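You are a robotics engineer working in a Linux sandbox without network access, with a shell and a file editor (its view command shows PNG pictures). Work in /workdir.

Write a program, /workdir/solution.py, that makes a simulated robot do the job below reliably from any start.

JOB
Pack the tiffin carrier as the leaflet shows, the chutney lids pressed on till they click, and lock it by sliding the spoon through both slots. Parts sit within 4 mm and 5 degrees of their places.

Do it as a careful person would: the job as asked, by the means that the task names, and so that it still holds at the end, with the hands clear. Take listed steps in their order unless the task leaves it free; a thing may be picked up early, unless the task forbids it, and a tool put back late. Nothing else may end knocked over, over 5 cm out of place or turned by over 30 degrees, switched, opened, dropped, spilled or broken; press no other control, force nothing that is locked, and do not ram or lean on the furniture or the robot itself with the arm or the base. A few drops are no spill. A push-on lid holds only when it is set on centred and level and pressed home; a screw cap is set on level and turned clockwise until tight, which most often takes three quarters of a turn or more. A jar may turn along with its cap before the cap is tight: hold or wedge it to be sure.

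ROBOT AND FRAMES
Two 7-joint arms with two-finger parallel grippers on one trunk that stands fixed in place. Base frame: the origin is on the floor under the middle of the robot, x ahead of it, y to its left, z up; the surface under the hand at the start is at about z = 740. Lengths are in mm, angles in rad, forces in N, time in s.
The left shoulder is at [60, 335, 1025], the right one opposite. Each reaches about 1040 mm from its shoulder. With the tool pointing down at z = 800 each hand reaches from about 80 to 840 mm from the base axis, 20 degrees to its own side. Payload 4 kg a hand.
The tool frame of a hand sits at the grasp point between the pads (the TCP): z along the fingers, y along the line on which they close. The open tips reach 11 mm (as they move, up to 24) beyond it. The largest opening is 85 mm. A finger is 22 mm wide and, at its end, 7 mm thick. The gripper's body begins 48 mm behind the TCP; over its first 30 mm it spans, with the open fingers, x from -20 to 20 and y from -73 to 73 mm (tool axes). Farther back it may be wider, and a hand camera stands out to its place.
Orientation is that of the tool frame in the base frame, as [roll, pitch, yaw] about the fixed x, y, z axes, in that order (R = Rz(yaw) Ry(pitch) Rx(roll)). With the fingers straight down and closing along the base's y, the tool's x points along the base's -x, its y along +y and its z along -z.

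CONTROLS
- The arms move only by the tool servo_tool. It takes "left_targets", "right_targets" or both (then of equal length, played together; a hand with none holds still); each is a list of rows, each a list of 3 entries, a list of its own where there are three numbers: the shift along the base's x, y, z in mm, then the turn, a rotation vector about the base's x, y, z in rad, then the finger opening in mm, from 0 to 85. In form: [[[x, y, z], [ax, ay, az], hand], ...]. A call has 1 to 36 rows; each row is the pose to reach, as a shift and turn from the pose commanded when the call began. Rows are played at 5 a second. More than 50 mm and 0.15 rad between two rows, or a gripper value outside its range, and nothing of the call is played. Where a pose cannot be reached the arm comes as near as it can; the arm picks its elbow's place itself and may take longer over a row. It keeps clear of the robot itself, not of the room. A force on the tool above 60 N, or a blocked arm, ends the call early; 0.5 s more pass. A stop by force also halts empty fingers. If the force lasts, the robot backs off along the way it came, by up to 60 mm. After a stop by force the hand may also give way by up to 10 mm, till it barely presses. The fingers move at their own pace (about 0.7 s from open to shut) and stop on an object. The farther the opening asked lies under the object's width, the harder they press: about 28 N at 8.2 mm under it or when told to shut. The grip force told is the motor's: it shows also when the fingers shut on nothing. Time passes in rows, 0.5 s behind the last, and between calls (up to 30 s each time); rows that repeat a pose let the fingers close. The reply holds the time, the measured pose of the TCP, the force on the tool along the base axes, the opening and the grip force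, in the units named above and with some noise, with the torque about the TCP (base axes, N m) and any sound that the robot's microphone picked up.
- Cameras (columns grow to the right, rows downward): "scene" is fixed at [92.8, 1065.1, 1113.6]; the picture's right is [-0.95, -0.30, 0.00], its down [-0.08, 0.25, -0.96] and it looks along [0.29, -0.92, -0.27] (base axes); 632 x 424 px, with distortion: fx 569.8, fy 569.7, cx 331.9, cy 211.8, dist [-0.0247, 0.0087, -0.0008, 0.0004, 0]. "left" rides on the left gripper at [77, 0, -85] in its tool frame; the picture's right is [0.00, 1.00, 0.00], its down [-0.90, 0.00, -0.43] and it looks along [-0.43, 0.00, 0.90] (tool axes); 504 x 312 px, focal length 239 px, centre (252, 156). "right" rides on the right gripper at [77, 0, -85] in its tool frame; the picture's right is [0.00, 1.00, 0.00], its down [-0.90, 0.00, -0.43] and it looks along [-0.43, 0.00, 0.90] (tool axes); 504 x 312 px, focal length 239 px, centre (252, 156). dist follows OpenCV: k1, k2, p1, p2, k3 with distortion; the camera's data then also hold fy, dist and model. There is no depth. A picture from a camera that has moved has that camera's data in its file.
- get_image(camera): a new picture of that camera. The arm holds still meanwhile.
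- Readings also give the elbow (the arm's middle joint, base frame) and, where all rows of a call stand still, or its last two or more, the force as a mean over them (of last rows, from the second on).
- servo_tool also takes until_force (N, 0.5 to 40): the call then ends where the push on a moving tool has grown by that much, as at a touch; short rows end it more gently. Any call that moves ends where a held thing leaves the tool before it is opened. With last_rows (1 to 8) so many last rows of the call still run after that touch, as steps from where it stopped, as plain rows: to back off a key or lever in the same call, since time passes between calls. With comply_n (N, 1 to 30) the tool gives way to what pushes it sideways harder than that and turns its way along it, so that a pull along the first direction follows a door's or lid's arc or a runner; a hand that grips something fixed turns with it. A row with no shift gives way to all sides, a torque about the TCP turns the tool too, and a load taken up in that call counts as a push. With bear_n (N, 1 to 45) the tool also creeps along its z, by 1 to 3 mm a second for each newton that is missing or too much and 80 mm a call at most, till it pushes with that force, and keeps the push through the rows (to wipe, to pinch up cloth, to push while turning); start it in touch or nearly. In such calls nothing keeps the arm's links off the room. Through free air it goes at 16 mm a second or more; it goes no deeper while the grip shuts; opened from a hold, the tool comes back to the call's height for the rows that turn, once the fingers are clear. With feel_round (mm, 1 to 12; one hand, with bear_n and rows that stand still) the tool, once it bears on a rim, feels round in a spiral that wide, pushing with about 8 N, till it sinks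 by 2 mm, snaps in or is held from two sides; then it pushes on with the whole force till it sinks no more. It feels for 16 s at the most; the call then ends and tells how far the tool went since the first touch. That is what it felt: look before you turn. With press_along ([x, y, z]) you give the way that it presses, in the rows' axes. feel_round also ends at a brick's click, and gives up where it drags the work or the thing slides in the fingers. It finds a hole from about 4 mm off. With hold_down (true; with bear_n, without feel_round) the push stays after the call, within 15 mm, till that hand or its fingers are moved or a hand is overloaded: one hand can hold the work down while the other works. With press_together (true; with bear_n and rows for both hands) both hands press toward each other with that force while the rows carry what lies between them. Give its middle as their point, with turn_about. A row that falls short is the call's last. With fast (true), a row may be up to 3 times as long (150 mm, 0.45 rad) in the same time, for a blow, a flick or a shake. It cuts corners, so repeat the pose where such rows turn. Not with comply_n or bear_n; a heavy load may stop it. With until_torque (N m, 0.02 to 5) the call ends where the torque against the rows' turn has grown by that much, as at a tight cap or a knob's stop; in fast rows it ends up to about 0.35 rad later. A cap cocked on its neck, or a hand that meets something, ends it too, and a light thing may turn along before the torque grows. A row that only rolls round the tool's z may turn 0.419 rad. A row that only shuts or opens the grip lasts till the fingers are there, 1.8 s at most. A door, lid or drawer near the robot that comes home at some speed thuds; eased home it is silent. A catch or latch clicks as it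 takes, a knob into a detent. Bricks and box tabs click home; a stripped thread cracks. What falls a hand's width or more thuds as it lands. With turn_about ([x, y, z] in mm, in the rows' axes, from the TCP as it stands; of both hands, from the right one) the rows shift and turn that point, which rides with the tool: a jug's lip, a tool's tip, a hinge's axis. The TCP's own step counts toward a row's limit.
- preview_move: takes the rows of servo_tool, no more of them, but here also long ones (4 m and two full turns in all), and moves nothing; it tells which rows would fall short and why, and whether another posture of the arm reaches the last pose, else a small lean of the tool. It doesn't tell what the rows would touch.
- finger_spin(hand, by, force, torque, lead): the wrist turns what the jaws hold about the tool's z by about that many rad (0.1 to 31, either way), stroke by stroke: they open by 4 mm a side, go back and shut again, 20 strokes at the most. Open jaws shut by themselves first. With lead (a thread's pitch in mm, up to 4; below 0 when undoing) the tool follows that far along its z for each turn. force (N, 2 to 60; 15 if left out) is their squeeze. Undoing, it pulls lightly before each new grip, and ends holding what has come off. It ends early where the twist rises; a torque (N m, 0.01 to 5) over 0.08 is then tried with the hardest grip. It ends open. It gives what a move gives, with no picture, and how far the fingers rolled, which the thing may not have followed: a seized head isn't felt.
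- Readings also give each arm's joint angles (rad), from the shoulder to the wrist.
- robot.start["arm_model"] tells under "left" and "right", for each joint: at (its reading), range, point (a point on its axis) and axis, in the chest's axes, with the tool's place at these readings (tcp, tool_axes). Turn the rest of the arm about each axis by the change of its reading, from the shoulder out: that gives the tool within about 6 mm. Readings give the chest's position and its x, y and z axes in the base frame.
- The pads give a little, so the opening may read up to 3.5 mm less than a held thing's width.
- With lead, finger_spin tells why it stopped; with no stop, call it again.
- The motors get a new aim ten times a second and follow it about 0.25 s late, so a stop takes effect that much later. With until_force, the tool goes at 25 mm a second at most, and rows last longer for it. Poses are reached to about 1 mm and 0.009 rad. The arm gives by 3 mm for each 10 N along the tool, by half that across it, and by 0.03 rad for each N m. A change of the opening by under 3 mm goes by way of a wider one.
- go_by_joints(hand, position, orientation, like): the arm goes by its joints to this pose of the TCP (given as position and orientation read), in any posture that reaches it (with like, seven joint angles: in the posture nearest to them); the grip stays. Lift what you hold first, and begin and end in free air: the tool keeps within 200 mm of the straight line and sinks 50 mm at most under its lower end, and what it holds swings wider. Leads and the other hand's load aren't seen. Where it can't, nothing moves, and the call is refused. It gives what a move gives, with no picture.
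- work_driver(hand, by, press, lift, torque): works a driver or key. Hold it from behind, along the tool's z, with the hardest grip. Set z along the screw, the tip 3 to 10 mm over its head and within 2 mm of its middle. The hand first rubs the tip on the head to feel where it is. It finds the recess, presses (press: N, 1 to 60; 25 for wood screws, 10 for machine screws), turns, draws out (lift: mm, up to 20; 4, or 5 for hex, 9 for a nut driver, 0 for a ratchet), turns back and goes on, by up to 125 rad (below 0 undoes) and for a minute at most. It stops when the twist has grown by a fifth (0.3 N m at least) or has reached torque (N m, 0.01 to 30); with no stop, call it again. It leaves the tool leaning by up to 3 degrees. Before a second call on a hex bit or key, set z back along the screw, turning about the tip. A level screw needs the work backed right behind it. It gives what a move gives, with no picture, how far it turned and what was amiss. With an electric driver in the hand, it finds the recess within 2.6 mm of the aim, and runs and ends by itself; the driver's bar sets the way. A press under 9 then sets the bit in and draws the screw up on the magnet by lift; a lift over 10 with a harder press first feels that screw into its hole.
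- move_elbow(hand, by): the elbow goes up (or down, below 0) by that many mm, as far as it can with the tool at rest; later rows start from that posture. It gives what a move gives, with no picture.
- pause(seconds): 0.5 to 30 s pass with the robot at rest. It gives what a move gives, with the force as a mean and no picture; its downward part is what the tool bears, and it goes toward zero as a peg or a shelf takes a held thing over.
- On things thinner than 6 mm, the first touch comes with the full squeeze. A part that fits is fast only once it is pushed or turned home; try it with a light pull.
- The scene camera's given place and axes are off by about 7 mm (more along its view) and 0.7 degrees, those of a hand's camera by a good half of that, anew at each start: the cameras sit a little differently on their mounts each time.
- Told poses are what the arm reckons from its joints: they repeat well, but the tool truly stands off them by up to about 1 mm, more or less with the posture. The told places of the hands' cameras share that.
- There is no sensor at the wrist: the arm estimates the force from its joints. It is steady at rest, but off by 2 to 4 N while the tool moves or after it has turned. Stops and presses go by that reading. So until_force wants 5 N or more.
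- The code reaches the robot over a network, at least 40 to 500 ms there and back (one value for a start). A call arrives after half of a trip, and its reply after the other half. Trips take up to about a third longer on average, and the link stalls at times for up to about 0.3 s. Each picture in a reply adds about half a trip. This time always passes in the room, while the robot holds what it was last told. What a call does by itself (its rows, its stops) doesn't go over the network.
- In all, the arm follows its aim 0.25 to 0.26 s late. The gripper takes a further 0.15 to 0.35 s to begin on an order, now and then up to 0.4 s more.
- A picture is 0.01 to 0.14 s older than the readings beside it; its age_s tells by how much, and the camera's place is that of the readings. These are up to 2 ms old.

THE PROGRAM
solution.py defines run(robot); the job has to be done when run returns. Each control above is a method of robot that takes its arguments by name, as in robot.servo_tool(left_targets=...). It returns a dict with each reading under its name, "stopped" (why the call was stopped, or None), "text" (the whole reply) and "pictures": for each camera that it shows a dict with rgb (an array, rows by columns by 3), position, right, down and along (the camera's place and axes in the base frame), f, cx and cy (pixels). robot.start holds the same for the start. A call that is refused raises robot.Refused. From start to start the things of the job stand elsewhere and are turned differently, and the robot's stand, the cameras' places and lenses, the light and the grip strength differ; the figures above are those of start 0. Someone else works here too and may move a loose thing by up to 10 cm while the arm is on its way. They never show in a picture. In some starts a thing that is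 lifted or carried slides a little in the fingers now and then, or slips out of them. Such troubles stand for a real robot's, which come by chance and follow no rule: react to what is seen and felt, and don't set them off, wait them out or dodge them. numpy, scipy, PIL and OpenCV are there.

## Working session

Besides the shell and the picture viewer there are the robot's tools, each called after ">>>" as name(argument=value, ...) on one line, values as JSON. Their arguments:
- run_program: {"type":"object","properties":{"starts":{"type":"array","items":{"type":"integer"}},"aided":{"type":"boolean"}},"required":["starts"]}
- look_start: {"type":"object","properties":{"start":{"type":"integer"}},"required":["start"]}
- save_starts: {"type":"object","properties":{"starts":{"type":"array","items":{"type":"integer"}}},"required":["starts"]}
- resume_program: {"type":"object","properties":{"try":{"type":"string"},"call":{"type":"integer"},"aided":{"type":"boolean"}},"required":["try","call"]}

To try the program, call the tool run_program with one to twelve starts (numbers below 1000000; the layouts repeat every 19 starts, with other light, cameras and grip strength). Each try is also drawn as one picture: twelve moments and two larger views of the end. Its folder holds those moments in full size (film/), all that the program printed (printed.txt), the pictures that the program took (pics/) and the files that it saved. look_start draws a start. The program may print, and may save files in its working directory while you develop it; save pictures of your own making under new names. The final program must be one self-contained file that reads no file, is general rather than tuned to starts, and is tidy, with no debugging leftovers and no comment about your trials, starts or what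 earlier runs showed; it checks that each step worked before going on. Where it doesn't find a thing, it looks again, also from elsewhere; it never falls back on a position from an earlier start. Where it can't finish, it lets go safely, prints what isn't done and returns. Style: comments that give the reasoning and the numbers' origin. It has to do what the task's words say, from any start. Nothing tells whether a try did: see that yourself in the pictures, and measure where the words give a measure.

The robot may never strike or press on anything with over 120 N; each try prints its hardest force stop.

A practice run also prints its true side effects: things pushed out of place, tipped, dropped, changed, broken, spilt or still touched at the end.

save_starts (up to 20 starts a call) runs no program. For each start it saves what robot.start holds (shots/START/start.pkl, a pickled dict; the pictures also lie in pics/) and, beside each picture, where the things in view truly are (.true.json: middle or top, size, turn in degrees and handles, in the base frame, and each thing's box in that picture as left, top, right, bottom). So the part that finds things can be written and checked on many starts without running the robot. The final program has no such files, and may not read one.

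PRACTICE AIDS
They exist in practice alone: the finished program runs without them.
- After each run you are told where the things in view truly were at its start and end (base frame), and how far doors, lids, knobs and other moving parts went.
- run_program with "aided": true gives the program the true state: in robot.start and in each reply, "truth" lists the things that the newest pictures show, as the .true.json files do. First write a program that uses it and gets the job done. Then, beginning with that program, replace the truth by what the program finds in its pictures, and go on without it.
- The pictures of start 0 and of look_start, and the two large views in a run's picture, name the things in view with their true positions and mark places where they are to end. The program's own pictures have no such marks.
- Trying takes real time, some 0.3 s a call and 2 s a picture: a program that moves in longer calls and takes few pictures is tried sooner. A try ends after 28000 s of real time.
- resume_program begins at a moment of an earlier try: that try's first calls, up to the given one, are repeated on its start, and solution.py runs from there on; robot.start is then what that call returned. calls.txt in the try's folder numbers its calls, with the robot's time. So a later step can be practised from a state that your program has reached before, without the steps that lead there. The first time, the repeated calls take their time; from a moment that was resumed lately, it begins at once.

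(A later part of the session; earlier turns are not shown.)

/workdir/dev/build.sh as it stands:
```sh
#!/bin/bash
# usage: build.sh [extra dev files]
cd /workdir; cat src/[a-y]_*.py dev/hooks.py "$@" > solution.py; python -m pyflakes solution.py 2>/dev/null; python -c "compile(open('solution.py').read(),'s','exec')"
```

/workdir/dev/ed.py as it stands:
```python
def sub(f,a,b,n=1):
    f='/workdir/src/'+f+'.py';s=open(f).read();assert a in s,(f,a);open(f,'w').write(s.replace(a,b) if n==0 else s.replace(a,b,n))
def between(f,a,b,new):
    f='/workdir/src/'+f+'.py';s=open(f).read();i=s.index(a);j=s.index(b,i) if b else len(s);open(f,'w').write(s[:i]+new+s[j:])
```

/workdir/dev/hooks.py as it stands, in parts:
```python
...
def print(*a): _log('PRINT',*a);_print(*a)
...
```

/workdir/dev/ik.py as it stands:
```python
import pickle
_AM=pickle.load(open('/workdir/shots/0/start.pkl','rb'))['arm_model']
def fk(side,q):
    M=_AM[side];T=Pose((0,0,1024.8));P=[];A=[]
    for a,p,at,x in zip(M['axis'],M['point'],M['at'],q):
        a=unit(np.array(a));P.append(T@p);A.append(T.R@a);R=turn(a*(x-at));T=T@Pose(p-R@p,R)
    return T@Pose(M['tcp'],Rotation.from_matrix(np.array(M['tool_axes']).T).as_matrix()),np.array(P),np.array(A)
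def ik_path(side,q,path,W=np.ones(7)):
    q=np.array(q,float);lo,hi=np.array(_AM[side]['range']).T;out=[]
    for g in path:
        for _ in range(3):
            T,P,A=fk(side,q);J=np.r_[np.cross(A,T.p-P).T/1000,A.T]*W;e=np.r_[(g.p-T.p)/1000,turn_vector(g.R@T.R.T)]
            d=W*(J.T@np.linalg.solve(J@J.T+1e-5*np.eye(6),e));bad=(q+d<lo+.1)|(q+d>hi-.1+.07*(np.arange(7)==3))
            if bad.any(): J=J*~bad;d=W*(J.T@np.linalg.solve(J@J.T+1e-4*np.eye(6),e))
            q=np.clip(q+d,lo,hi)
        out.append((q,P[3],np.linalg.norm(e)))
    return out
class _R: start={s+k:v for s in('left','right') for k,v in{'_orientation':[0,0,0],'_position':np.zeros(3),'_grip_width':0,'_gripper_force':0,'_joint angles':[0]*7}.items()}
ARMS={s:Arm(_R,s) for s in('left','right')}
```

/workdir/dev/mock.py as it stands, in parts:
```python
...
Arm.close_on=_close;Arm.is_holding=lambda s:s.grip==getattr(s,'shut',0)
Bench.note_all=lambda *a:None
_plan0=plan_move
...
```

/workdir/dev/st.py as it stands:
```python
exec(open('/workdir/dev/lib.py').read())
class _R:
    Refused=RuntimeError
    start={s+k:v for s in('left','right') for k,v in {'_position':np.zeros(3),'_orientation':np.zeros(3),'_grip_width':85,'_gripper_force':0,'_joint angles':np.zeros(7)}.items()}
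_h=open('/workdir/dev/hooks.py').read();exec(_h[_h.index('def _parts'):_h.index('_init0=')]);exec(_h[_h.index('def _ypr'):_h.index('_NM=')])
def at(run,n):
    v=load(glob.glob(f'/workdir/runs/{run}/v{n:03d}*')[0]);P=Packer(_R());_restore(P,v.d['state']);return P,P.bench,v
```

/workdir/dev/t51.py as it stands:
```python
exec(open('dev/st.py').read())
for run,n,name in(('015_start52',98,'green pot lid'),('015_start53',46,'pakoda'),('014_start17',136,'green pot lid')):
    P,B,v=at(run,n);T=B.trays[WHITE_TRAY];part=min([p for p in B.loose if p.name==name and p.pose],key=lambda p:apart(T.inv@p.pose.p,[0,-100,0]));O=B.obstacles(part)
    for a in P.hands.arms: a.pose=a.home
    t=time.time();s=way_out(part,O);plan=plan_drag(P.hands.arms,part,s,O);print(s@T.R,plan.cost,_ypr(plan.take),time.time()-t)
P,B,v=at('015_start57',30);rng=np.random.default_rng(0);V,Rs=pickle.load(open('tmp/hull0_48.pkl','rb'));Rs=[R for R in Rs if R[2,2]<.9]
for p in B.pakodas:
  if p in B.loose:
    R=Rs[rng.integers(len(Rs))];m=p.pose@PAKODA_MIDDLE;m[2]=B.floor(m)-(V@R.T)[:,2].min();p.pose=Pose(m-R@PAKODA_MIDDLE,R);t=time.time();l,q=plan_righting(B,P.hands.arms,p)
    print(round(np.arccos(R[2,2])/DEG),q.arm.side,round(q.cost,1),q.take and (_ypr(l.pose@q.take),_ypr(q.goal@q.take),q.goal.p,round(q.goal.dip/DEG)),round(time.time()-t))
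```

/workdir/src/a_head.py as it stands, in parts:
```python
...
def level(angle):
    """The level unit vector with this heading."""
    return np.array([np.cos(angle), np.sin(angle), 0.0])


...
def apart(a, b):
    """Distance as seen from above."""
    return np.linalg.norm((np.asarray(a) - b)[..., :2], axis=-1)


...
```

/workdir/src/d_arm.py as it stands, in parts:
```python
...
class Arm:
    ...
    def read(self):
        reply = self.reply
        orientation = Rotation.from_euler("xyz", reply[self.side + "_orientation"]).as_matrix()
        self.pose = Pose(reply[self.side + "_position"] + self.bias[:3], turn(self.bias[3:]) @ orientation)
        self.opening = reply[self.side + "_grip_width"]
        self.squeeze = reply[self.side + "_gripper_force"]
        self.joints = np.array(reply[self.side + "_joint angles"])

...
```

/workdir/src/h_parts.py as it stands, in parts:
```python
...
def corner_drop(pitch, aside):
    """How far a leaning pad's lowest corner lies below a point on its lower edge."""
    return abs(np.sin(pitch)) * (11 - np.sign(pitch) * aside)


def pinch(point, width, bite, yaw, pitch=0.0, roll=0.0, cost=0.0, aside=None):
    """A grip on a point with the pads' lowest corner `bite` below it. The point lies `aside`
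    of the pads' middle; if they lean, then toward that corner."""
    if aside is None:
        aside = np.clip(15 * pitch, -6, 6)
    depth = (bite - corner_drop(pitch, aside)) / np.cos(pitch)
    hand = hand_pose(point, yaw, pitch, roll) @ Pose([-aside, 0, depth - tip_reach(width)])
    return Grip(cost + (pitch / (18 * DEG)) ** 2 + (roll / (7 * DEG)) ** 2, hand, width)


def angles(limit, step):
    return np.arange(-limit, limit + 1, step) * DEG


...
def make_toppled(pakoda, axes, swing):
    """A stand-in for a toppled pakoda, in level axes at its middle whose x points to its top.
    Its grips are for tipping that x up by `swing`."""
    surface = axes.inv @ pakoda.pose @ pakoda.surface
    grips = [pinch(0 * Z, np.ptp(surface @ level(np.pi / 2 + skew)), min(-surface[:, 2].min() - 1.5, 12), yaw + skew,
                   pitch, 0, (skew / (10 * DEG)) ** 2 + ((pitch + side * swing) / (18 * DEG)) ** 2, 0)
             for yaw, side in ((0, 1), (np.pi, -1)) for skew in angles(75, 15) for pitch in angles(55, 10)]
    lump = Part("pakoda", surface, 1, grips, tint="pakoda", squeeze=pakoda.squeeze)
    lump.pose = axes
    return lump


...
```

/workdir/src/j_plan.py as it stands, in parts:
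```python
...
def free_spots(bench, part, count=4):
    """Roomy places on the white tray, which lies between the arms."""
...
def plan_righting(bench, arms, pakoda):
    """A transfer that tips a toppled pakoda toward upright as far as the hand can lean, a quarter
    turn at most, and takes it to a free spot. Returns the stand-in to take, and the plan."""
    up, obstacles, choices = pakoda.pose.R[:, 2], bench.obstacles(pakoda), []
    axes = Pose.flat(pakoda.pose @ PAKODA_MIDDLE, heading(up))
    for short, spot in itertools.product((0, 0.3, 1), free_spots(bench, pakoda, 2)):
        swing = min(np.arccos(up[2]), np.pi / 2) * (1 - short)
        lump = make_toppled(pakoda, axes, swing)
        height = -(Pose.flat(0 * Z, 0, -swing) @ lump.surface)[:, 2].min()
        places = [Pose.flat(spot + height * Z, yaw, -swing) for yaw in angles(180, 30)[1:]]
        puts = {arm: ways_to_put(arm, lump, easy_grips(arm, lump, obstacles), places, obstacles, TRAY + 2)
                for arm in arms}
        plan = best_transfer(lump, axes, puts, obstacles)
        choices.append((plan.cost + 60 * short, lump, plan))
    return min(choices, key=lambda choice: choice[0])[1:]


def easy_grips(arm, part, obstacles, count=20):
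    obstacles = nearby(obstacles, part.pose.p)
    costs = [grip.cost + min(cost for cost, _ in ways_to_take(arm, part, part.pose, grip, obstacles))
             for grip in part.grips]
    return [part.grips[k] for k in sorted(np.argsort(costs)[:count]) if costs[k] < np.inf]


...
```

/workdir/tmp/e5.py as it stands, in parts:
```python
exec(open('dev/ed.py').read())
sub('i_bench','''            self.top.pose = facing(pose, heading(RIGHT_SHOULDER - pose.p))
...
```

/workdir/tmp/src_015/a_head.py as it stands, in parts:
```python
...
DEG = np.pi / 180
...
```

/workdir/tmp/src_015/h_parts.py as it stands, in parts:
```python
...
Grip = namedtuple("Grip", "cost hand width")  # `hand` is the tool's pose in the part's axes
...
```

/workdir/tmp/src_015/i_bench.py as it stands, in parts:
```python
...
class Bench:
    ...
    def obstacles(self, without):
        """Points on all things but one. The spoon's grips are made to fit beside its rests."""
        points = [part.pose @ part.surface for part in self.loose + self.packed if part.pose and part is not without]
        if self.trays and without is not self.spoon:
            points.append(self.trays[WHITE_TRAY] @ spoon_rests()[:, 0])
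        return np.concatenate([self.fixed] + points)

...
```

```bash
cd /workdir && python - <<'E'
exec(open('dev/ed.py').read())
between('h_parts','    grips = [pinch(0 * Z, np.ptp','    lump = Part','''    grips = [pinch(0 * Z, round(np.ptp(surface @ level(np.pi / 2 + skew))), bite, yaw + skew, pitch, aside=0,
                   cost=(skew * np.sin(swing) / (7 * DEG)) ** 2 + ((pitch + side * swing) / (18 * DEG)) ** 2 - bite)
             for yaw, side in ((0, 1), (np.pi, -1)) for skew in angles(90, 15) for pitch in angles(55, 10)
             for bite in (4.5, 8, 10, 12) if bite > corner_drop(pitch, 0) + 2 * np.cos(pitch)]
''')
sub('j_plan','60 * short','40 * short')
E
cat >> dev/t51.py <<'E'
    if q.cost==np.inf: print(p.pose.p,apart(B.obstacles(p),p.pose.p).min(),[len(easy_grips(a,l,B.obstacles(p))) for a in P.hands.arms],list(free_spots(B,p)))
E
python dev/t51.py | tail -6
```

```text
[14.14 14.14 -0.  ] 1.7681561605047302 [180   0   0] 1.0744729042053223
158 right -9.1 (array([55,  5,  0]), array([60,  5,  0]), array([ 331.29, -132.94,  756.  ]), 0) 5
67 left -4.7 (array([-167,  -35,    0]), array([180,  32,   0]), array([341.04, -82.89, 757.68]), -67) 6
60 right 12.1 (array([-18,   5,   0]), array([-60, -55,   0]), array([ 331.29, -132.94,  757.06]), -60) 8
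53 left -7.2 (array([69, 35,  0]), array([ 60, -18,   0]), array([341.04, -82.89, 756.  ]), -53) 8
149 left 9.8 (array([112,  45,   0]), array([105, -43, -21]), array([341.04, -82.89, 761.74]), -90) 7
```

```bash
cd /workdir && python - <<'E'
exec(open('dev/ed.py').read())
sub('h_parts','cost=(skew * np.sin(swing) / (7 * DEG)) ** 2 + ((pitch + side * swing) / (18 * DEG)) ** 2 - bite)','cost=lean_cost(pitch + side * swing, skew * np.sin(swing)) + 12 - bite)')
sub('h_parts','Grip(cost + (pitch / (18 * DEG)) ** 2 + (roll / (7 * DEG)) ** 2,','Grip(cost + lean_cost(pitch, roll),')
sub('h_parts','def pinch(','''def lean_cost(pitch, roll):
    return (pitch / (18 * DEG)) ** 2 + (roll / (7 * DEG)) ** 2


def pinch(''')
E
sed -i 's/^Bench.note_all=lambda \*a:None/Bench.note_all=lambda *a:None;toppling=lambda *a:None;Arm.touch_down=lambda *a:True/' dev/mock.py; python dev/mock.py 3 & python dev/mock.py 6; wait; dev/build.sh dev/x7.py; cp -r src tmp/src_016
```

```text
6 sim 1405 pics 115 low 1195 q7 2.49 redL2 pakL24 pakL24 pakL25 pakL27 pakR1* pakL13 pakL27 pakL14 yelL0 eggL11 eggL12 greL0 greL3 redR7 greR2* greL2 redR4 tifL0 spoR6 (59s)
3 sim 1432 pics 116 low 1200 q7 2.69 redL2 pakL24 pakL24 pakL27 pakR4* pakL24 pakL13 pakL5* pakL14 yelL0 eggL10 eggR0* eggL7 greL0 greL2 redL2 greL4 redL2 tifL0 spoR6 (59s)
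  GAP 143 thread/advance/feel_to
  GAP 140 thread/feel_to
  GAP 140 thread/set_grip
  GAP 148 thread/move
```

>>> run_program(starts=[52,53,17,57,58,59,60,61], aided=true)

```text
start 52: the program ran to its end; ended at 199 s after 93 calls; force stops 0; side effects: none; picture: runs/016_start52/film.png
truly, at the start (base frame, mm): tiffin frame middle [455.0, 217.0, 845.0], turned -87.0 degrees; red-banded tin middle [497.0, 411.0, 772.0], turned -90.0 degrees; yellow-banded tin middle [347.0, 580.0, 772.0], turned -90.0 degrees; green-banded tin middle [347.0, 410.0, 772.0], turned -90.0 degrees; fried pakoda middle [567.0, 269.0, 752.0], turned -87.0 degrees; fried pakoda middle [443.0, -263.0, 752.0], turned 173.0 degrees; fried pakoda middle [272.0, 30.0, 752.0], turned -140.0 degrees; fried pakoda middle [625.0, -105.0, 752.0], turned -100.0 degrees; fried pakoda middle [403.0, 7.0, 756.0], turned 178.0 degrees; fried pakoda middle [401.0, -142.0, 756.0], turned 102.0 degrees; hard-boiled egg middle [345.0, -142.0, 764.0], turned -90.0 degrees; hard-boiled egg middle [351.0, -258.0, 760.0], turned 130.0 degrees; mint chutney pot middle [317.0, 165.0, 756.0], turned 129.0 degrees; tomato chutney pot middle [407.0, -70.0, 760.0], turned 65.0 degrees; tiffin lid middle [497.0, 581.0, 755.0], turned -90.0 degrees; locking spoon middle [551.0, -43.0, 757.0], turned -90.0 degrees
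truly, at the end (base frame, mm): tiffin frame middle [455.0, 217.0, 845.0], turned -87.0 degrees; red-banded tin middle [455.0, 218.0, 774.0], turned -87.0 degrees; yellow-banded tin middle [347.0, 580.0, 772.0], turned -90.0 degrees; green-banded tin middle [347.0, 410.0, 772.0], turned -90.0 degrees; fried pakoda middle [567.0, 269.0, 752.0], turned -87.0 degrees; fried pakoda middle [443.0, -263.0, 752.0], turned 173.0 degrees; fried pakoda middle [272.0, 30.0, 752.0], turned -140.0 degrees; fried pakoda middle [625.0, -105.0, 752.0], turned -100.0 degrees; fried pakoda middle [403.0, 7.0, 756.0], turned 178.0 degrees; fried pakoda middle [401.0, -142.0, 756.0], turned 102.0 degrees; hard-boiled egg middle [345.0, -142.0, 764.0], turned -90.0 degrees; hard-boiled egg middle [351.0, -258.0, 760.0], turned 130.0 degrees; mint chutney pot middle [317.0, 165.0, 756.0], turned 129.0 degrees; tomato chutney pot middle [407.0, -70.0, 760.0], turned 65.0 degrees; tiffin lid middle [497.0, 581.0, 755.0], turned -90.0 degrees; locking spoon middle [551.0, -43.0, 757.0], turned -90.0 degrees
                                           ~~~^^^^^^^^^^^^^^^^^^^^^
  File "solution.py", line 2343, in _tr
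    t=min([t for t in _S['truth'] if _NM[name] in t['name']],key=lambda t:apart(p,t['centre']));return np.array([*t['centre'],t['yaw'],t['tilt']])
ValueError: min() iterable argument is empty

sim 198.9 real 390 pics 22

start 53: the program ran to its end; ended at 195 s after 94 calls; force stops 0; side effects: none; picture: runs/016_start53/film.png
truly, at the start (base frame, mm): tiffin frame middle [527.0, 162.0, 845.0], turned -87.0 degrees; red-banded tin middle [574.0, 370.0, 772.0], turned -90.0 degrees; yellow-banded tin middle [424.0, 540.0, 772.0], turned -90.0 degrees; green-banded tin middle [424.0, 370.0, 772.0], turned -90.0 degrees; fried pakoda middle [366.0, 221.0, 752.0], turned -2.0 degrees; fried pakoda middle [331.0, -188.0, 752.0], turned 117.0 degrees; fried pakoda middle [469.0, -203.0, 756.0], turned 46.0 degrees; fried pakoda middle [737.0, -181.0, 752.0], turned 125.0 degrees; fried pakoda middle [453.0, -43.0, 756.0], turned 178.0 degrees; fried pakoda middle [351.0, -308.0, 752.0], turned -145.0 degrees; hard-boiled egg middle [384.0, 21.0, 764.0], turned -146.0 degrees; hard-boiled egg middle [539.0, -312.0, 760.0], turned 13.0 degrees; mint chutney pot middle [339.0, 104.0, 756.0], turned 14.0 degrees; tomato chutney pot middle [485.0, 28.0, 760.0], turned 23.0 degrees; tiffin lid middle [574.0, 540.0, 755.0], turned -90.0 degrees; locking spoon middle [601.0, -94.0, 757.0], turned -90.0 degrees
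truly, at the end (base frame, mm): tiffin frame middle [527.0, 162.0, 845.0], turned -87.0 degrees; red-banded tin middle [528.0, 160.0, 774.0], turned -87.0 degrees; yellow-banded tin middle [424.0, 540.0, 772.0], turned -90.0 degrees; green-banded tin middle [424.0, 370.0, 772.0], turned -90.0 degrees; fried pakoda middle [366.0, 221.0, 752.0], turned -2.0 degrees; fried pakoda middle [331.0, -188.0, 752.0], turned 117.0 degrees; fried pakoda middle [469.0, -203.0, 756.0], turned 46.0 degrees; fried pakoda middle [737.0, -181.0, 752.0], turned 125.0 degrees; fried pakoda middle [453.0, -43.0, 756.0], turned 178.0 degrees; fried pakoda middle [351.0, -308.0, 752.0], turned -145.0 degrees; hard-boiled egg middle [384.0, 21.0, 764.0], turned -146.0 degrees; hard-boiled egg middle [539.0, -312.0, 760.0], turned 13.0 degrees; mint chutney pot middle [339.0, 104.0, 756.0], turned 14.0 degrees; tomato chutney pot middle [485.0, 28.0, 760.0], turned 23.0 degrees; tiffin lid middle [574.0, 540.0, 755.0], turned -90.0 degrees; locking spoon middle [601.0, -94.0, 757.0], turned -90.0 degrees
                                           ~~~^^^^^^^^^^^^^^^^^^^^^
  File "solution.py", line 2343, in _tr
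    t=min([t for t in _S['truth'] if _NM[name] in t['name']],key=lambda t:apart(p,t['centre']));return np.array([*t['centre'],t['yaw'],t['tilt']])
ValueError: min() iterable argument is empty

sim 194.6 real 375 pics 22

start 17: the program ran to its end; ended at 220 s after 93 calls; force stops 0; side effects: none; picture: runs/016_start17/film.png
truly, at the start (base frame, mm): tiffin frame middle [480.0, 153.0, 845.0], turned -85.0 degrees; red-banded tin middle [524.0, 374.0, 772.0], turned -89.0 degrees; yellow-banded tin middle [373.0, 543.0, 772.0], turned -89.0 degrees; green-banded tin middle [374.0, 373.0, 772.0], turned -89.0 degrees; fried pakoda middle [347.0, 157.0, 752.0], turned -153.0 degrees; fried pakoda middle [460.0, 27.0, 756.0], turned -132.0 degrees; fried pakoda middle [261.0, 73.0, 752.0], turned -49.0 degrees; fried pakoda middle [392.0, -131.0, 756.0], turned 142.0 degrees; fried pakoda middle [403.0, -43.0, 756.0], turned 178.0 degrees; fried pakoda middle [608.0, -64.0, 752.0], turned 96.0 degrees; hard-boiled egg middle [314.0, -310.0, 760.0], turned 134.0 degrees; hard-boiled egg middle [488.0, -295.0, 760.0], turned 40.0 degrees; mint chutney pot middle [403.0, -292.0, 756.0], turned -139.0 degrees; tomato chutney pot middle [331.0, 233.0, 756.0], turned 143.0 degrees; tiffin lid middle [523.0, 544.0, 755.0], turned -89.0 degrees; locking spoon middle [551.0, -94.0, 757.0], turned -90.0 degrees
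truly, at the end (base frame, mm): tiffin frame middle [480.0, 153.0, 845.0], turned -85.0 degrees; red-banded tin middle [480.0, 153.0, 774.0], turned -86.0 degrees; yellow-banded tin middle [373.0, 543.0, 772.0], turned -89.0 degrees; green-banded tin middle [374.0, 373.0, 772.0], turned -89.0 degrees; fried pakoda middle [347.0, 157.0, 752.0], turned -153.0 degrees; fried pakoda middle [460.0, 27.0, 756.0], turned -132.0 degrees; fried pakoda middle [261.0, 73.0, 752.0], turned -49.0 degrees; fried pakoda middle [392.0, -131.0, 756.0], turned 142.0 degrees; fried pakoda middle [403.0, -43.0, 756.0], turned 178.0 degrees; fried pakoda middle [608.0, -64.0, 752.0], turned 96.0 degrees; hard-boiled egg middle [314.0, -310.0, 760.0], turned 134.0 degrees; hard-boiled egg middle [488.0, -295.0, 760.0], turned 40.0 degrees; mint chutney pot middle [403.0, -292.0, 756.0], turned -139.0 degrees; tomato chutney pot middle [331.0, 233.0, 756.0], turned 143.0 degrees; tiffin lid middle [523.0, 544.0, 755.0], turned -89.0 degrees; locking spoon middle [551.0, -94.0, 757.0], turned -90.0 degrees
                                           ~~~^^^^^^^^^^^^^^^^^^^^^
  File "solution.py", line 2343, in _tr
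    t=min([t for t in _S['truth'] if _NM[name] in t['name']],key=lambda t:apart(p,t['centre']));return np.array([*t['centre'],t['yaw'],t['tilt']])
ValueError: min() iterable argument is empty

sim 219.8 real 395 pics 22

start 57: the program ran to its end; ended at 381 s after 181 calls; force stops 0; side effects: none; picture: runs/016_start57/film.png
truly, at the start (base frame, mm): tiffin frame middle [383.0, 121.0, 845.0], turned 9.0 degrees; red-banded tin middle [474.0, 320.0, 772.0], turned -90.0 degrees; yellow-banded tin middle [324.0, 490.0, 772.0], turned -90.0 degrees; green-banded tin middle [324.0, 320.0, 772.0], turned -90.0 degrees; fried pakoda middle [249.0, 191.0, 752.0], turned -59.0 degrees; fried pakoda middle [219.0, -120.0, 752.0], turned 81.0 degrees; fried pakoda middle [570.0, -154.0, 752.0], turned -3.0 degrees; fried pakoda middle [313.0, -73.0, 756.0], turned 120.0 degrees; fried pakoda middle [257.0, 85.0, 752.0], turned 91.0 degrees; fried pakoda middle [271.0, -16.0, 756.0], turned -101.0 degrees; hard-boiled egg middle [526.0, -372.0, 760.0], turned 33.0 degrees; hard-boiled egg middle [247.0, -362.0, 760.0], turned -73.0 degrees; mint chutney pot middle [433.0, -24.0, 760.0], turned -147.0 degrees; tomato chutney pot middle [437.0, -107.0, 760.0], turned -90.0 degrees; tiffin lid middle [474.0, 490.0, 755.0], turned -90.0 degrees; locking spoon middle [501.0, -144.0, 757.0], turned -90.0 degrees
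truly, at the end (base frame, mm): tiffin frame middle [385.0, 121.0, 845.0], turned 10.0 degrees; red-banded tin middle [386.0, 121.0, 774.0], turned -170.0 degrees; yellow-banded tin middle [324.0, 490.0, 772.0], turned -90.0 degrees; green-banded tin middle [324.0, 320.0, 772.0], turned -90.0 degrees; fried pakoda middle [249.0, 191.0, 752.0], turned -59.0 degrees; fried pakoda middle [219.0, -120.0, 752.0], turned 81.0 degrees; fried pakoda middle [570.0, -154.0, 752.0], turned -3.0 degrees; fried pakoda middle [313.0, -73.0, 756.0], turned 120.0 degrees; fried pakoda middle [257.0, 85.0, 752.0], turned 91.0 degrees; fried pakoda middle [271.0, -16.0, 756.0], turned -101.0 degrees; hard-boiled egg middle [526.0, -372.0, 760.0], turned 33.0 degrees; hard-boiled egg middle [247.0, -362.0, 760.0], turned -73.0 degrees; mint chutney pot middle [433.0, -24.0, 760.0], turned -147.0 degrees; tomato chutney pot middle [437.0, -107.0, 760.0], turned -90.0 degrees; tiffin lid middle [474.0, 490.0, 755.0], turned -90.0 degrees; locking spoon middle [501.0, -144.0, 757.0], turned -90.0 degrees
the red tin caught 160 mm above its seat
                                           ~~~^^^^^^^^^^^^^^^^^^^^^
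  File "solution.py", line 2343, in _tr
    t=min([t for t in _S['truth'] if _NM[name] in t['name']],key=lambda t:apart(p,t['centre']));return np.array([*t['centre'],t['yaw'],t['tilt']])
ValueError: min() iterable argument is empty

sim 380.4 real 755 pics 38

start 58: the program ran to its end; ended at 209 s after 93 calls; force stops 0; side effects: none; picture: runs/016_start58/film.png
truly, at the start (base frame, mm): tiffin frame middle [488.0, 157.0, 845.0], turned -94.0 degrees; red-banded tin middle [524.0, 370.0, 772.0], turned -90.0 degrees; yellow-banded tin middle [374.0, 540.0, 772.0], turned -90.0 degrees; green-banded tin middle [374.0, 370.0, 772.0], turned -90.0 degrees; fried pakoda middle [341.0, 17.0, 756.0], turned -90.0 degrees; fried pakoda middle [400.0, -297.0, 752.0], turned 21.0 degrees; fried pakoda middle [277.0, 68.0, 752.0], turned 155.0 degrees; fried pakoda middle [369.0, -135.0, 756.0], turned -8.0 degrees; fried pakoda middle [312.0, 133.0, 752.0], turned 143.0 degrees; fried pakoda middle [274.0, -111.0, 752.0], turned -172.0 degrees; hard-boiled egg middle [416.0, -60.0, 764.0], turned -61.0 degrees; hard-boiled egg middle [667.0, -259.0, 760.0], turned 170.0 degrees; mint chutney pot middle [613.0, -131.0, 756.0], turned -123.0 degrees; tomato chutney pot middle [419.0, 17.0, 760.0], turned 115.0 degrees; tiffin lid middle [524.0, 540.0, 755.0], turned -90.0 degrees; locking spoon middle [551.0, -93.0, 757.0], turned -90.0 degrees
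truly, at the end (base frame, mm): tiffin frame middle [488.0, 157.0, 845.0], turned -94.0 degrees; red-banded tin middle [489.0, 157.0, 774.0], turned -94.0 degrees; yellow-banded tin middle [374.0, 540.0, 772.0], turned -90.0 degrees; green-banded tin middle [374.0, 370.0, 772.0], turned -90.0 degrees; fried pakoda middle [341.0, 17.0, 756.0], turned -90.0 degrees; fried pakoda middle [400.0, -297.0, 752.0], turned 21.0 degrees; fried pakoda middle [277.0, 68.0, 752.0], turned 155.0 degrees; fried pakoda middle [369.0, -135.0, 756.0], turned -8.0 degrees; fried pakoda middle [312.0, 133.0, 752.0], turned 143.0 degrees; fried pakoda middle [274.0, -111.0, 752.0], turned -172.0 degrees; hard-boiled egg middle [416.0, -60.0, 764.0], turned -61.0 degrees; hard-boiled egg middle [667.0, -259.0, 760.0], turned 170.0 degrees; mint chutney pot middle [613.0, -131.0, 756.0], turned -123.0 degrees; tomato chutney pot middle [419.0, 17.0, 760.0], turned 115.0 degrees; tiffin lid middle [524.0, 540.0, 755.0], turned -90.0 degrees; locking spoon middle [551.0, -93.0, 757.0], turned -90.0 degrees
                                           ~~~^^^^^^^^^^^^^^^^^^^^^
  File "solution.py", line 2343, in _tr
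    t=min([t for t in _S['truth'] if _NM[name] in t['name']],key=lambda t:apart(p,t['centre']));return np.array([*t['centre'],t['yaw'],t['tilt']])
ValueError: min() iterable argument is empty

sim 208.2 real 393 pics 22

start 59: the program ran to its end; ended at 197 s after 93 calls; force stops 0; side effects: none; picture: runs/016_start59/film.png
truly, at the start (base frame, mm): tiffin frame middle [459.0, 270.0, 845.0], turned -90.0 degrees; red-banded tin middle [505.0, 463.0, 772.0], turned -89.0 degrees; yellow-banded tin middle [352.0, 631.0, 772.0], turned -89.0 degrees; green-banded tin middle [355.0, 461.0, 772.0], turned -89.0 degrees; fried pakoda middle [251.0, 144.0, 752.0], turned -54.0 degrees; fried pakoda middle [305.0, -199.0, 752.0], turned 94.0 degrees; fried pakoda middle [572.0, 281.0, 752.0], turned 157.0 degrees; fried pakoda middle [322.0, 324.0, 752.0], turned 113.0 degrees; fried pakoda middle [403.0, 57.0, 756.0], turned 178.0 degrees; fried pakoda middle [349.0, 7.0, 756.0], turned 155.0 degrees; hard-boiled egg middle [574.0, -172.0, 760.0], turned -166.0 degrees; hard-boiled egg middle [480.0, 43.0, 764.0], turned -137.0 degrees; mint chutney pot middle [273.0, 31.0, 756.0], turned -116.0 degrees; tomato chutney pot middle [308.0, 242.0, 756.0], turned 20.0 degrees; tiffin lid middle [502.0, 633.0, 755.0], turned -89.0 degrees; locking spoon middle [551.0, 6.0, 757.0], turned -90.0 degrees
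truly, at the end (base frame, mm): tiffin frame middle [459.0, 270.0, 845.0], turned -90.0 degrees; red-banded tin middle [459.0, 269.0, 774.0], turned -90.0 degrees; yellow-banded tin middle [352.0, 631.0, 772.0], turned -89.0 degrees; green-banded tin middle [355.0, 461.0, 772.0], turned -89.0 degrees; fried pakoda middle [251.0, 144.0, 752.0], turned -54.0 degrees; fried pakoda middle [305.0, -199.0, 752.0], turned 94.0 degrees; fried pakoda middle [572.0, 281.0, 752.0], turned 157.0 degrees; fried pakoda middle [322.0, 324.0, 752.0], turned 113.0 degrees; fried pakoda middle [403.0, 57.0, 756.0], turned 178.0 degrees; fried pakoda middle [349.0, 7.0, 756.0], turned 155.0 degrees; hard-boiled egg middle [574.0, -172.0, 760.0], turned -166.0 degrees; hard-boiled egg middle [480.0, 43.0, 764.0], turned -137.0 degrees; mint chutney pot middle [273.0, 31.0, 756.0], turned -116.0 degrees; tomato chutney pot middle [308.0, 242.0, 756.0], turned 20.0 degrees; tiffin lid middle [502.0, 633.0, 755.0], turned -89.0 degrees; locking spoon middle [551.0, 6.0, 757.0], turned -90.0 degrees
                                           ~~~^^^^^^^^^^^^^^^^^^^^^
  File "solution.py", line 2343, in _tr
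    t=min([t for t in _S['truth'] if _NM[name] in t['name']],key=lambda t:apart(p,t['centre']));return np.array([*t['centre'],t['yaw'],t['tilt']])
ValueError: min() iterable argument is empty

sim 196.8 real 382 pics 22

start 60: the program ran to its end; ended at 197 s after 95 calls; force stops 0; side effects: none; picture: runs/016_start60/film.png
truly, at the start (base frame, mm): tiffin frame middle [513.0, 226.0, 845.0], turned -101.0 degrees; red-banded tin middle [574.0, 420.0, 772.0], turned -90.0 degrees; yellow-banded tin middle [424.0, 590.0, 772.0], turned -90.0 degrees; green-banded tin middle [424.0, 420.0, 772.0], turned -90.0 degrees; fried pakoda middle [370.0, 259.0, 752.0], turned 160.0 degrees; fried pakoda middle [321.0, -115.0, 752.0], turned -12.0 degrees; fried pakoda middle [328.0, 52.0, 752.0], turned 143.0 degrees; fried pakoda middle [657.0, -38.0, 752.0], turned 22.0 degrees; fried pakoda middle [453.0, 7.0, 756.0], turned 178.0 degrees; fried pakoda middle [457.0, 78.0, 756.0], turned 155.0 degrees; hard-boiled egg middle [573.0, -263.0, 760.0], turned -128.0 degrees; hard-boiled egg middle [401.0, -135.0, 764.0], turned -102.0 degrees; mint chutney pot middle [368.0, 167.0, 756.0], turned 130.0 degrees; tomato chutney pot middle [537.0, -7.0, 760.0], turned -90.0 degrees; tiffin lid middle [574.0, 590.0, 755.0], turned -90.0 degrees; locking spoon middle [601.0, -44.0, 757.0], turned -90.0 degrees
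truly, at the end (base frame, mm): tiffin frame middle [513.0, 226.0, 845.0], turned -101.0 degrees; red-banded tin middle [512.0, 226.0, 774.0], turned -101.0 degrees; yellow-banded tin middle [424.0, 590.0, 772.0], turned -90.0 degrees; green-banded tin middle [424.0, 420.0, 772.0], turned -90.0 degrees; fried pakoda middle [370.0, 259.0, 752.0], turned 160.0 degrees; fried pakoda middle [321.0, -115.0, 752.0], turned -12.0 degrees; fried pakoda middle [328.0, 52.0, 752.0], turned 143.0 degrees; fried pakoda middle [657.0, -38.0, 752.0], turned 22.0 degrees; fried pakoda middle [453.0, 7.0, 756.0], turned 178.0 degrees; fried pakoda middle [457.0, 78.0, 756.0], turned 155.0 degrees; hard-boiled egg middle [573.0, -263.0, 760.0], turned -128.0 degrees; hard-boiled egg middle [401.0, -135.0, 764.0], turned -102.0 degrees; mint chutney pot middle [368.0, 167.0, 756.0], turned 130.0 degrees; tomato chutney pot middle [537.0, -7.0, 760.0], turned -90.0 degrees; tiffin lid middle [574.0, 590.0, 755.0], turned -90.0 degrees; locking spoon middle [601.0, -44.0, 757.0], turned -90.0 degrees
                                           ~~~^^^^^^^^^^^^^^^^^^^^^
  File "solution.py", line 2343, in _tr
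    t=min([t for t in _S['truth'] if _NM[name] in t['name']],key=lambda t:apart(p,t['centre']));return np.array([*t['centre'],t['yaw'],t['tilt']])
ValueError: min() iterable argument is empty

sim 196.7 real 377 pics 22

start 61: the program ran to its end; ended at 2176 s after 1067 calls; force stops 0; side effects: none; picture: runs/016_start61/film.png
truly, at the start (base frame, mm): tiffin frame middle [420.0, 116.0, 845.0], turned -91.0 degrees; red-banded tin middle [470.0, 310.0, 772.0], turned -90.0 degrees; yellow-banded tin middle [319.0, 479.0, 772.0], turned -90.0 degrees; green-banded tin middle [320.0, 309.0, 772.0], turned -90.0 degrees; fried pakoda middle [369.0, -364.0, 752.0], turned -179.0 degrees; fried pakoda middle [541.0, 27.0, 752.0], turned -108.0 degrees; fried pakoda middle [280.0, 90.0, 752.0], turned -91.0 degrees; fried pakoda middle [578.0, -139.0, 752.0], turned -12.0 degrees; hard-boiled egg middle [229.0, -263.0, 760.0], turned -66.0 degrees; hard-boiled egg middle [445.0, -344.0, 760.0], turned -8.0 degrees; mint chutney pot middle [577.0, -214.0, 756.0], turned -55.0 degrees; tomato chutney pot middle [223.0, -107.0, 756.0], turned -163.0 degrees; tiffin lid middle [469.0, 480.0, 755.0], turned -90.0 degrees; locking spoon middle [501.0, -143.0, 757.0], turned -90.0 degrees; green pot lid middle [438.0, -217.0, 749.0], turned -87.0 degrees; red pot lid middle [425.0, -143.0, 749.0], turned 12.0 degrees
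truly, at the end (base frame, mm): tiffin frame middle [420.0, 116.0, 845.0], turned -91.0 degrees; red-banded tin middle [419.0, 115.0, 774.0], turned -91.0 degrees; yellow-banded tin middle [319.0, 479.0, 772.0], turned -90.0 degrees; green-banded tin middle [320.0, 309.0, 772.0], turned -90.0 degrees; fried pakoda middle [437.0, 76.0, 764.0], turned -60.0 degrees; fried pakoda middle [395.0, 75.0, 764.0], turned -122.0 degrees; fried pakoda middle [402.0, 152.0, 764.0], turned 117.0 degrees; fried pakoda middle [463.0, 112.0, 764.0], turned -172.0 degrees; fried pakoda middle [438.0, 151.0, 764.0], turned -121.0 degrees; fried pakoda middle [375.0, 117.0, 764.0], turned 7.0 degrees; hard-boiled egg middle [229.0, -263.0, 760.0], turned -66.0 degrees; hard-boiled egg middle [445.0, -344.0, 760.0], turned -8.0 degrees; mint chutney pot middle [577.0, -214.0, 756.0], turned -55.0 degrees; tomato chutney pot middle [223.0, -107.0, 756.0], turned -163.0 degrees; tiffin lid middle [469.0, 480.0, 755.0], turned -90.0 degrees; locking spoon middle [501.0, -143.0, 757.0], turned -90.0 degrees
the pakoda slipped out of the fingers
the left hand did not get there: it fell short
sim 2176.3 real 2784 pics 132
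```

```bash
cd /workdir; grep -E "CAPDRAG|TRIAL|TOUCH|RIGHT|TOPPLED|STOOD|PRINT|NOPLAN|INSPECTED pak|PLAN pak" runs/016_start61/log.txt | cut -c1-170; grep -n "caught" -B14 runs/016_start57/log.txt | cut -c1-190
```

```text
237s c111 TOUCH 7 [-0.3 -0.4 -0.6  1.7  1.9  4.2  6.5  6.4  8.5] [ 0.  -1.  -1.7 -1.8 -1.8 -1.8 -1.9 -1.9 -2. ]
248s c119 CAPDRAG 7 [ 4. -5.  0.  0.  0.]
276s c137 TOUCH 2 [-0.8  0.7 -0.1  0.8  2.4] [ 0.  -1.3 -1.3 -1.8 -2. ]
289s c145 CAPDRAG 2 [-8. 15.  0.  0.  0.]
298s c151 INSPECTED pakoda err [-0.  -1.1  0. ] yaw -4.9 ttilt 0 dip -0.0
338s c166 TOPPLED
348s c172 INSPECTED pakoda err [ 2.4 -5.9  2. ] yaw -20.3 ttilt 159 dip 0.0
400s c191 TOPPLED
409s c197 INSPECTED pakoda err [-0.8  0.5  0. ] yaw 3.8 ttilt 0 dip 0.0
437s c207 PRINT the pakoda slipped out of the fingers
532s c250 INSPECTED pakoda err [ 0.6 -1.   0.6] yaw 4.2 ttilt 159 dip 19.8
532s c250 RIGHT tilt 159 left 14.6 (array([ 15, -45,   0]), array([30, 45,  0]), array([ 321.3, -143.8,  760. ]), -90) 7
571s c265 PRINT the left hand did not get there: it fell short
690s c318 INSPECTED pakoda err [ 0.2 -0.7  0.5] yaw 4.0 ttilt 159 dip 19.5
690s c318 RIGHT tilt 159 right 14.8 (array([-171,   45,    0]), array([180, -45,   0]), array([401.2, -53.7, 759.9]), -90) 7
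728s c333 STOOD
749s c347 INSPECTED pakoda err [-1.7 -3.2  0.4] yaw -0.6 ttilt 69 dip 48.4
749s c347 RIGHT tilt 69 left 7.8 (array([  9, -35,   0]), array([ 0, 34,  0]), array([ 321.3, -143.8,  757.9]), -69) 13
804s c364 STOOD
812s c370 INSPECTED pakoda err [-1.   0.7 -0. ] yaw 1.2 ttilt 0 dip -0.0
812s c370 PLAN pakoda left direct 23.7 [180 -22   0] goal [441.1  78.4 762.7] [-5.4 -0.1 30.9] room 12.0 0.0s real 1335
876s c404 INSPECTED pakoda err [-1.2  0.1  0. ] yaw 1.9 ttilt 0 dip 0.0
876s c404 PLAN pakoda left direct 23.2 [  5 -22   0] goal [442.5 154.9 762.7] [ 5.4 -0.1 30.9] room 12.0 0.0s real 1419
946s c436 INSPECTED pakoda err [-1.5  0.9  0. ] yaw -5.0 ttilt 0 dip -0.0
946s c436 PLAN pakoda right direct 23.6 [180 -22   0] goal [398.8 155.5 764.2] [-9.1 -0.1 29.4] room 12.0 0.0s real 1504
1038s c479 INSPECTED pakoda err [0.4 0.1 1. ] yaw -0.9 ttilt 108 dip -8.0
1038s c479 RIGHT tilt 111 right 12.5 (array([155, -45,   0]), array([150,  45,   0]), array([331.2, -73.8, 758.8]), -90) 9
1084s c494 STOOD
1094s c500 INSPECTED pakoda err [ 0.5 -0.2 -0. ] yaw 2.9 ttilt 0 dip 0.0
1094s c500 PLAN pakoda left direct 24.3 [180 -22   0] goal [396.8  79.2 764.2] [-9.1 -0.1 29.4] room 12.0 0.0s real 1709
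1170s c536 INSPECTED pakoda err [-1.   0.6  0. ] yaw 1.7 ttilt 0 dip 0.0
1170s c536 PLAN pakoda left direct 16.2 [-5  0  0] goal [461.2 115.9 760. ] [ 0.   0.3 31.2] room 7.4 0.0s real 1792
1240s c569 INSPECTED pakoda err [0.5 0.1 0. ] yaw 166.1 ttilt 0 dip 0.0
1240s c569 PLAN pakoda right RELAY 6.1 [ 75 -15   0] goal [331.2 -73.8 744. ] [ 1.9  5.7 28. ] room 5.6 5.2s real 1879
1292s c593 INSPECTED pakoda err [ 0.7 -0.4 -0. ] yaw 0.7 ttilt 0 dip -0.0
1292s c593 PLAN pakoda left direct 12.2 [0 0 0] goal [374.8 117.8 760. ] [ 0.  -0.2 31.2] room 12.0 0.0s real 1924
1398s c647 TOUCH 5 [ 0.4  0.2 -0.4 -0.8 -0.5  0.3  1.2  2.2  2.6  3.1  5.8] [ 0.   0.  -1.3 -2.1 -2.1 -2.5 -2.9 -3.2 -3.5 -3.6 -3.9]
1409s c655 TRIAL A5 0 [-96  12   0] 9 want [ 0.7 -2.1] 0 true [-0.1 -2.2] 1 0.0 seen [-0.5 -2.2]
1409s c655 NOPLAN A2 1
1443s c672 TRIAL B 5 [0 0 0] 9 want [-1.9 -5.3] -2 true [-0.9 -3. ] 4 0.0 seen [-1.  -3.4]
1482s c690 TOUCH 5 [-0.7 -1.1 -1.  -0.4 -0.4  1.6  2.6  2.7  3.8  4.8] [ 0.  -1.  -2.1 -3.  -3.  -3.7 -4.1 -4.2 -4.7 -4.8]
1496s c699 TRIAL A5 3 [51 16  0] 11 want [3.  2.2] 0 true [3.4 2.1] 0 0.0 seen [3.9 2.3]
1523s c713 TOUCH 2 [1.1 0.7 1.1 0.7 0.6 2.3 3.  4.9] [ 0.  -1.2 -2.1 -2.1 -3.  -3.7 -3.9 -4.2]
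1534s c721 TRIAL A2 4 [3 0 0] 8 want [-4.1 -1.1] 0 true [ 0. -1.] 0 0.0 seen [-0.8  0.1]
1568s c740 TRIAL B 5 [0 0 0] 11 want [-2.9  0.2] -10 true [-1.  1.] 2 0.0 seen [-1.   0.7]
1599s c757 TOUCH 5 [1.1 1.4 1.  0.9 1.6 2.  2.5 2.8 4.1 4.7 6.8] [ 0.  -0.8 -1.7 -1.8 -2.7 -3.2 -3.3 -3.4 -3.8 -4.2 -4.4]
1611s c765 TRIAL A5 2 [-93  12   0] 8 want [-0.5  4.1] 0 true [-0.5 -0.9] 1 0.0 seen [-0.4 -0.6]
1633s c777 TOUCH 2 [-0.8  0.1  0.   0.5  1.1  2. ] [ 0.  -1.  -1.8 -1.8 -2.8 -3.5]
1645s c785 TRIAL A2 2 [-97  12   0] 7 want [-1.1  2.6] 0 true [0. 0.] 0 0.0 seen [-0.1  0.4]
1683s c804 TOUCH 5 [-1.5 -2.8 -3.1 -3.1 -2.3 -1.   0.2  0.4  1.1  2.9  3.3  4.3] [ 0.  -0.9 -2.1 -2.1 -2.7 -3.2 -3.2 -3.6 -3.7 -4.2 -4.2 -4.3]
1696s c813 TRIAL A5 0 [-98  12   0] 9 want [-1.4  2.3] 0 true [-0.5 -0.9] 0 0.0 seen [-0.6 -0. ]
1728s c830 TRIAL B 5 [0 0 0] 17 want [-1.3  1.8] -10 true [-0.  1.] -1 0.0 seen [-0.6  1.2]
1754s c844 TOUCH 2 [0.8 0.7 0.8 0.5 0.8 1.8 2.6 5. ] [ 0.  -1.3 -2.2 -2.2 -3.  -3.5 -3.5 -3.9]
1765s c852 TRIAL A2 5 [-5  0  0] 8 want [-0.5 -3.2] 0 true [-1. -2.] 0 0.0 seen [-0.7 -1.8]
1788s c864 TOUCH 2 [0.8 1.2 1.4 1.2 1.5 3.5] [ 0.  -1.2 -2.2 -2.2 -3.1 -4. ]
1800s c872 TRIAL A2 2 [-74  16   0] 10 want [3.4 3.9] 0 true [0. 0.] 0 0.0 seen [-0.4  0.3]
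1800s c872 NOPLAN B 2
1846s c894 TRIAL B 4 [180   0   0] 10 want [-3.5 -1.5] 6 true [-3.  -0.1] 6 0.0 seen [-1.8  0.7]
1846s c894 NOPLAN B 3
1846s c894 NOPLAN B 2
1893s c916 TRIAL B 5 [-10   0   0] 10 want [3.3 2.8] -9 true [2. 2.] 0 0.0 seen [0.9 2.6]
1925s c933 TRIAL B 4 [0 0 0] 9 want [2.9 0.4] 3 true [1. 1.] 3 0.0 seen [0.4 1. ]
1925s c933 NOPLAN B 1
1953s c947 TOUCH 5 [-0.6 -0.4 -1.5 -1.2 -0.2  1.9  2.7  4.6] [ 0.  -0.8 -2.1 -2.1 -2.9 -3.2 -3.4 -3.7]
1966s c955 TRIAL A5 3 [57 16  0] 12 want [-0.4 -2.7] 0 true [ 0.5 -0.9] 0 0.0 seen [ 0.9 -0.7]
1966s c955 NOPLAN B 0
1995s c969 TOUCH 5 [-0.2  0.3  0.7  0.5  1.6  3.2  4.5  5.7] [ 0.  -1.2 -2.2 -2.2 -3.1 -3.5 -3.6 -3.8]
2007s c977 TRIAL A5 1 [-118   16    0] 24 want [ 1.3 -2.8] 0 true [ 1.2 -3.9] 1 0.0 seen [ 1.9 -4.3]
2007s c977 NOPLAN A5 1
2035s c991 TOUCH 5 [-0.9 -1.6 -1.2 -2.   0.9  2.2  2.2  4.7] [ 0.  -0.8 -0.9 -1.8 -2.5 -2.8 -2.9 -3.3]
2047s c999 TRIAL A5 1 [-121   16    0] 17 want [-0.1  4.4] 0 true [0.9 0.5] 0 0.0 seen [0.2 1.2]
2073s c1012 TOUCH 2 [-0.5 -0.2 -0.5 -0.5 -0.7  0.6  1.9] [ 0.  -1.1 -2.1 -3.2 -3.2 -3.8 -4. ]
2085s c1020 TRIAL A2 0 [-98  12   0] 8 want [-1.1  1.8] 0 true [0. 0.] 0 0.0 seen [-0.5  0.4]
2115s c1034 TOUCH 2 [1.7 1.3 0.6 0.8 0.7 1.8 2.4 5.7] [ 0.   0.1 -0.8 -1.8 -1.8 -2.3 -2.7 -3. ]
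2126s c1042 TRIAL A2 2 [-98  12   0] 8 want [0.3 4.4] 0 true [0. 0.] 0 0.0 seen [0.  0.4]
2126s c1042 NOPLAN B 2
2154s c1054 TOUCH 2 [0.1 0.4 0.6 1.3 1.2 2.6] [ 0.   0.  -0.8 -1.7 -1.7 -2.2]
2165s c1062 TRIAL A2 0 [-99  12   0] 11 want [4.1 1. ] 0 true [ 0.9 -0.5] 0 0.0 seen [ 1.1 -0. ]
48-205s c93   held red tin 0.27 moved [-0.   1.9 -2.5] err [-6.   6.4 -8.8] yaw -1.2 ttilt 6 dip 2.8
49-209s c95 STOP stopped in row 4 (left hand): the force on the tool changed by as much as was asked; the commanded pose now lies on the row's line, as far along as the tool got
50-210s c96 STOP stopped in row 4 (left hand): the force on the tool changed by as much as was asked; the commanded pose now lies on the row's line, as far along as the tool got
51-210s c96   feel_to left 163.3 [  0.4  -0.9 163.3] z 974.9 F [1.4, -2.7, 0.0]
52-213s c99 look v022_l_check_load__look [402.9  54.9 980.4] [-173    4    3] w 3.8 q3 -0.3
53-213s c99   held red tin 0.27 moved [ 1.2 -0.3  0.9] err [-5.9  5.4 -8. ] yaw -1.6 ttilt 5 dip 1.4
54-217s c101 STOP stopped in row 5 (left hand): the force on the tool changed by as much as was asked; the commanded pose now lies on the row's line, as far along as the tool got
55-218s c102 STOP stopped in row 3 (left hand): the force on the tool changed by as much as was asked; the commanded pose now lies on the row's line, as far along as the tool got
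56-218s c102   feel_to left 163.8 [  0.2  -0.6 163.8] z 974.6 F [-0.9, 0.4, -0.8]
57-221s c105 look v023_l_check_load__look [401.1  54.4 980.3] [-173    6    3] w 3.8 q3 -0.3
58-221s c105   held red tin 0.25 moved [-0.6  2.4 -2.6] err [ -8.4   6.9 -11.2] yaw -1.9 ttilt 6 dip 2.6
59-225s c107 STOP stopped in row 5 (left hand): the force on the tool changed by as much as was asked; the commanded pose now lies on the row's line, as far along as the tool got
60-226s c108 STOP stopped in row 3 (left hand): the force on the tool changed by as much as was asked; the commanded pose now lies on the row's line, as far along as the tool got
61-226s c108   feel_to left 160.5 [  0.4  -0.9 160.5] z 975.4 F [-1.7, -1.0, 2.0]
62:226s c108 PRINT the red tin caught 160 mm above its seat
```

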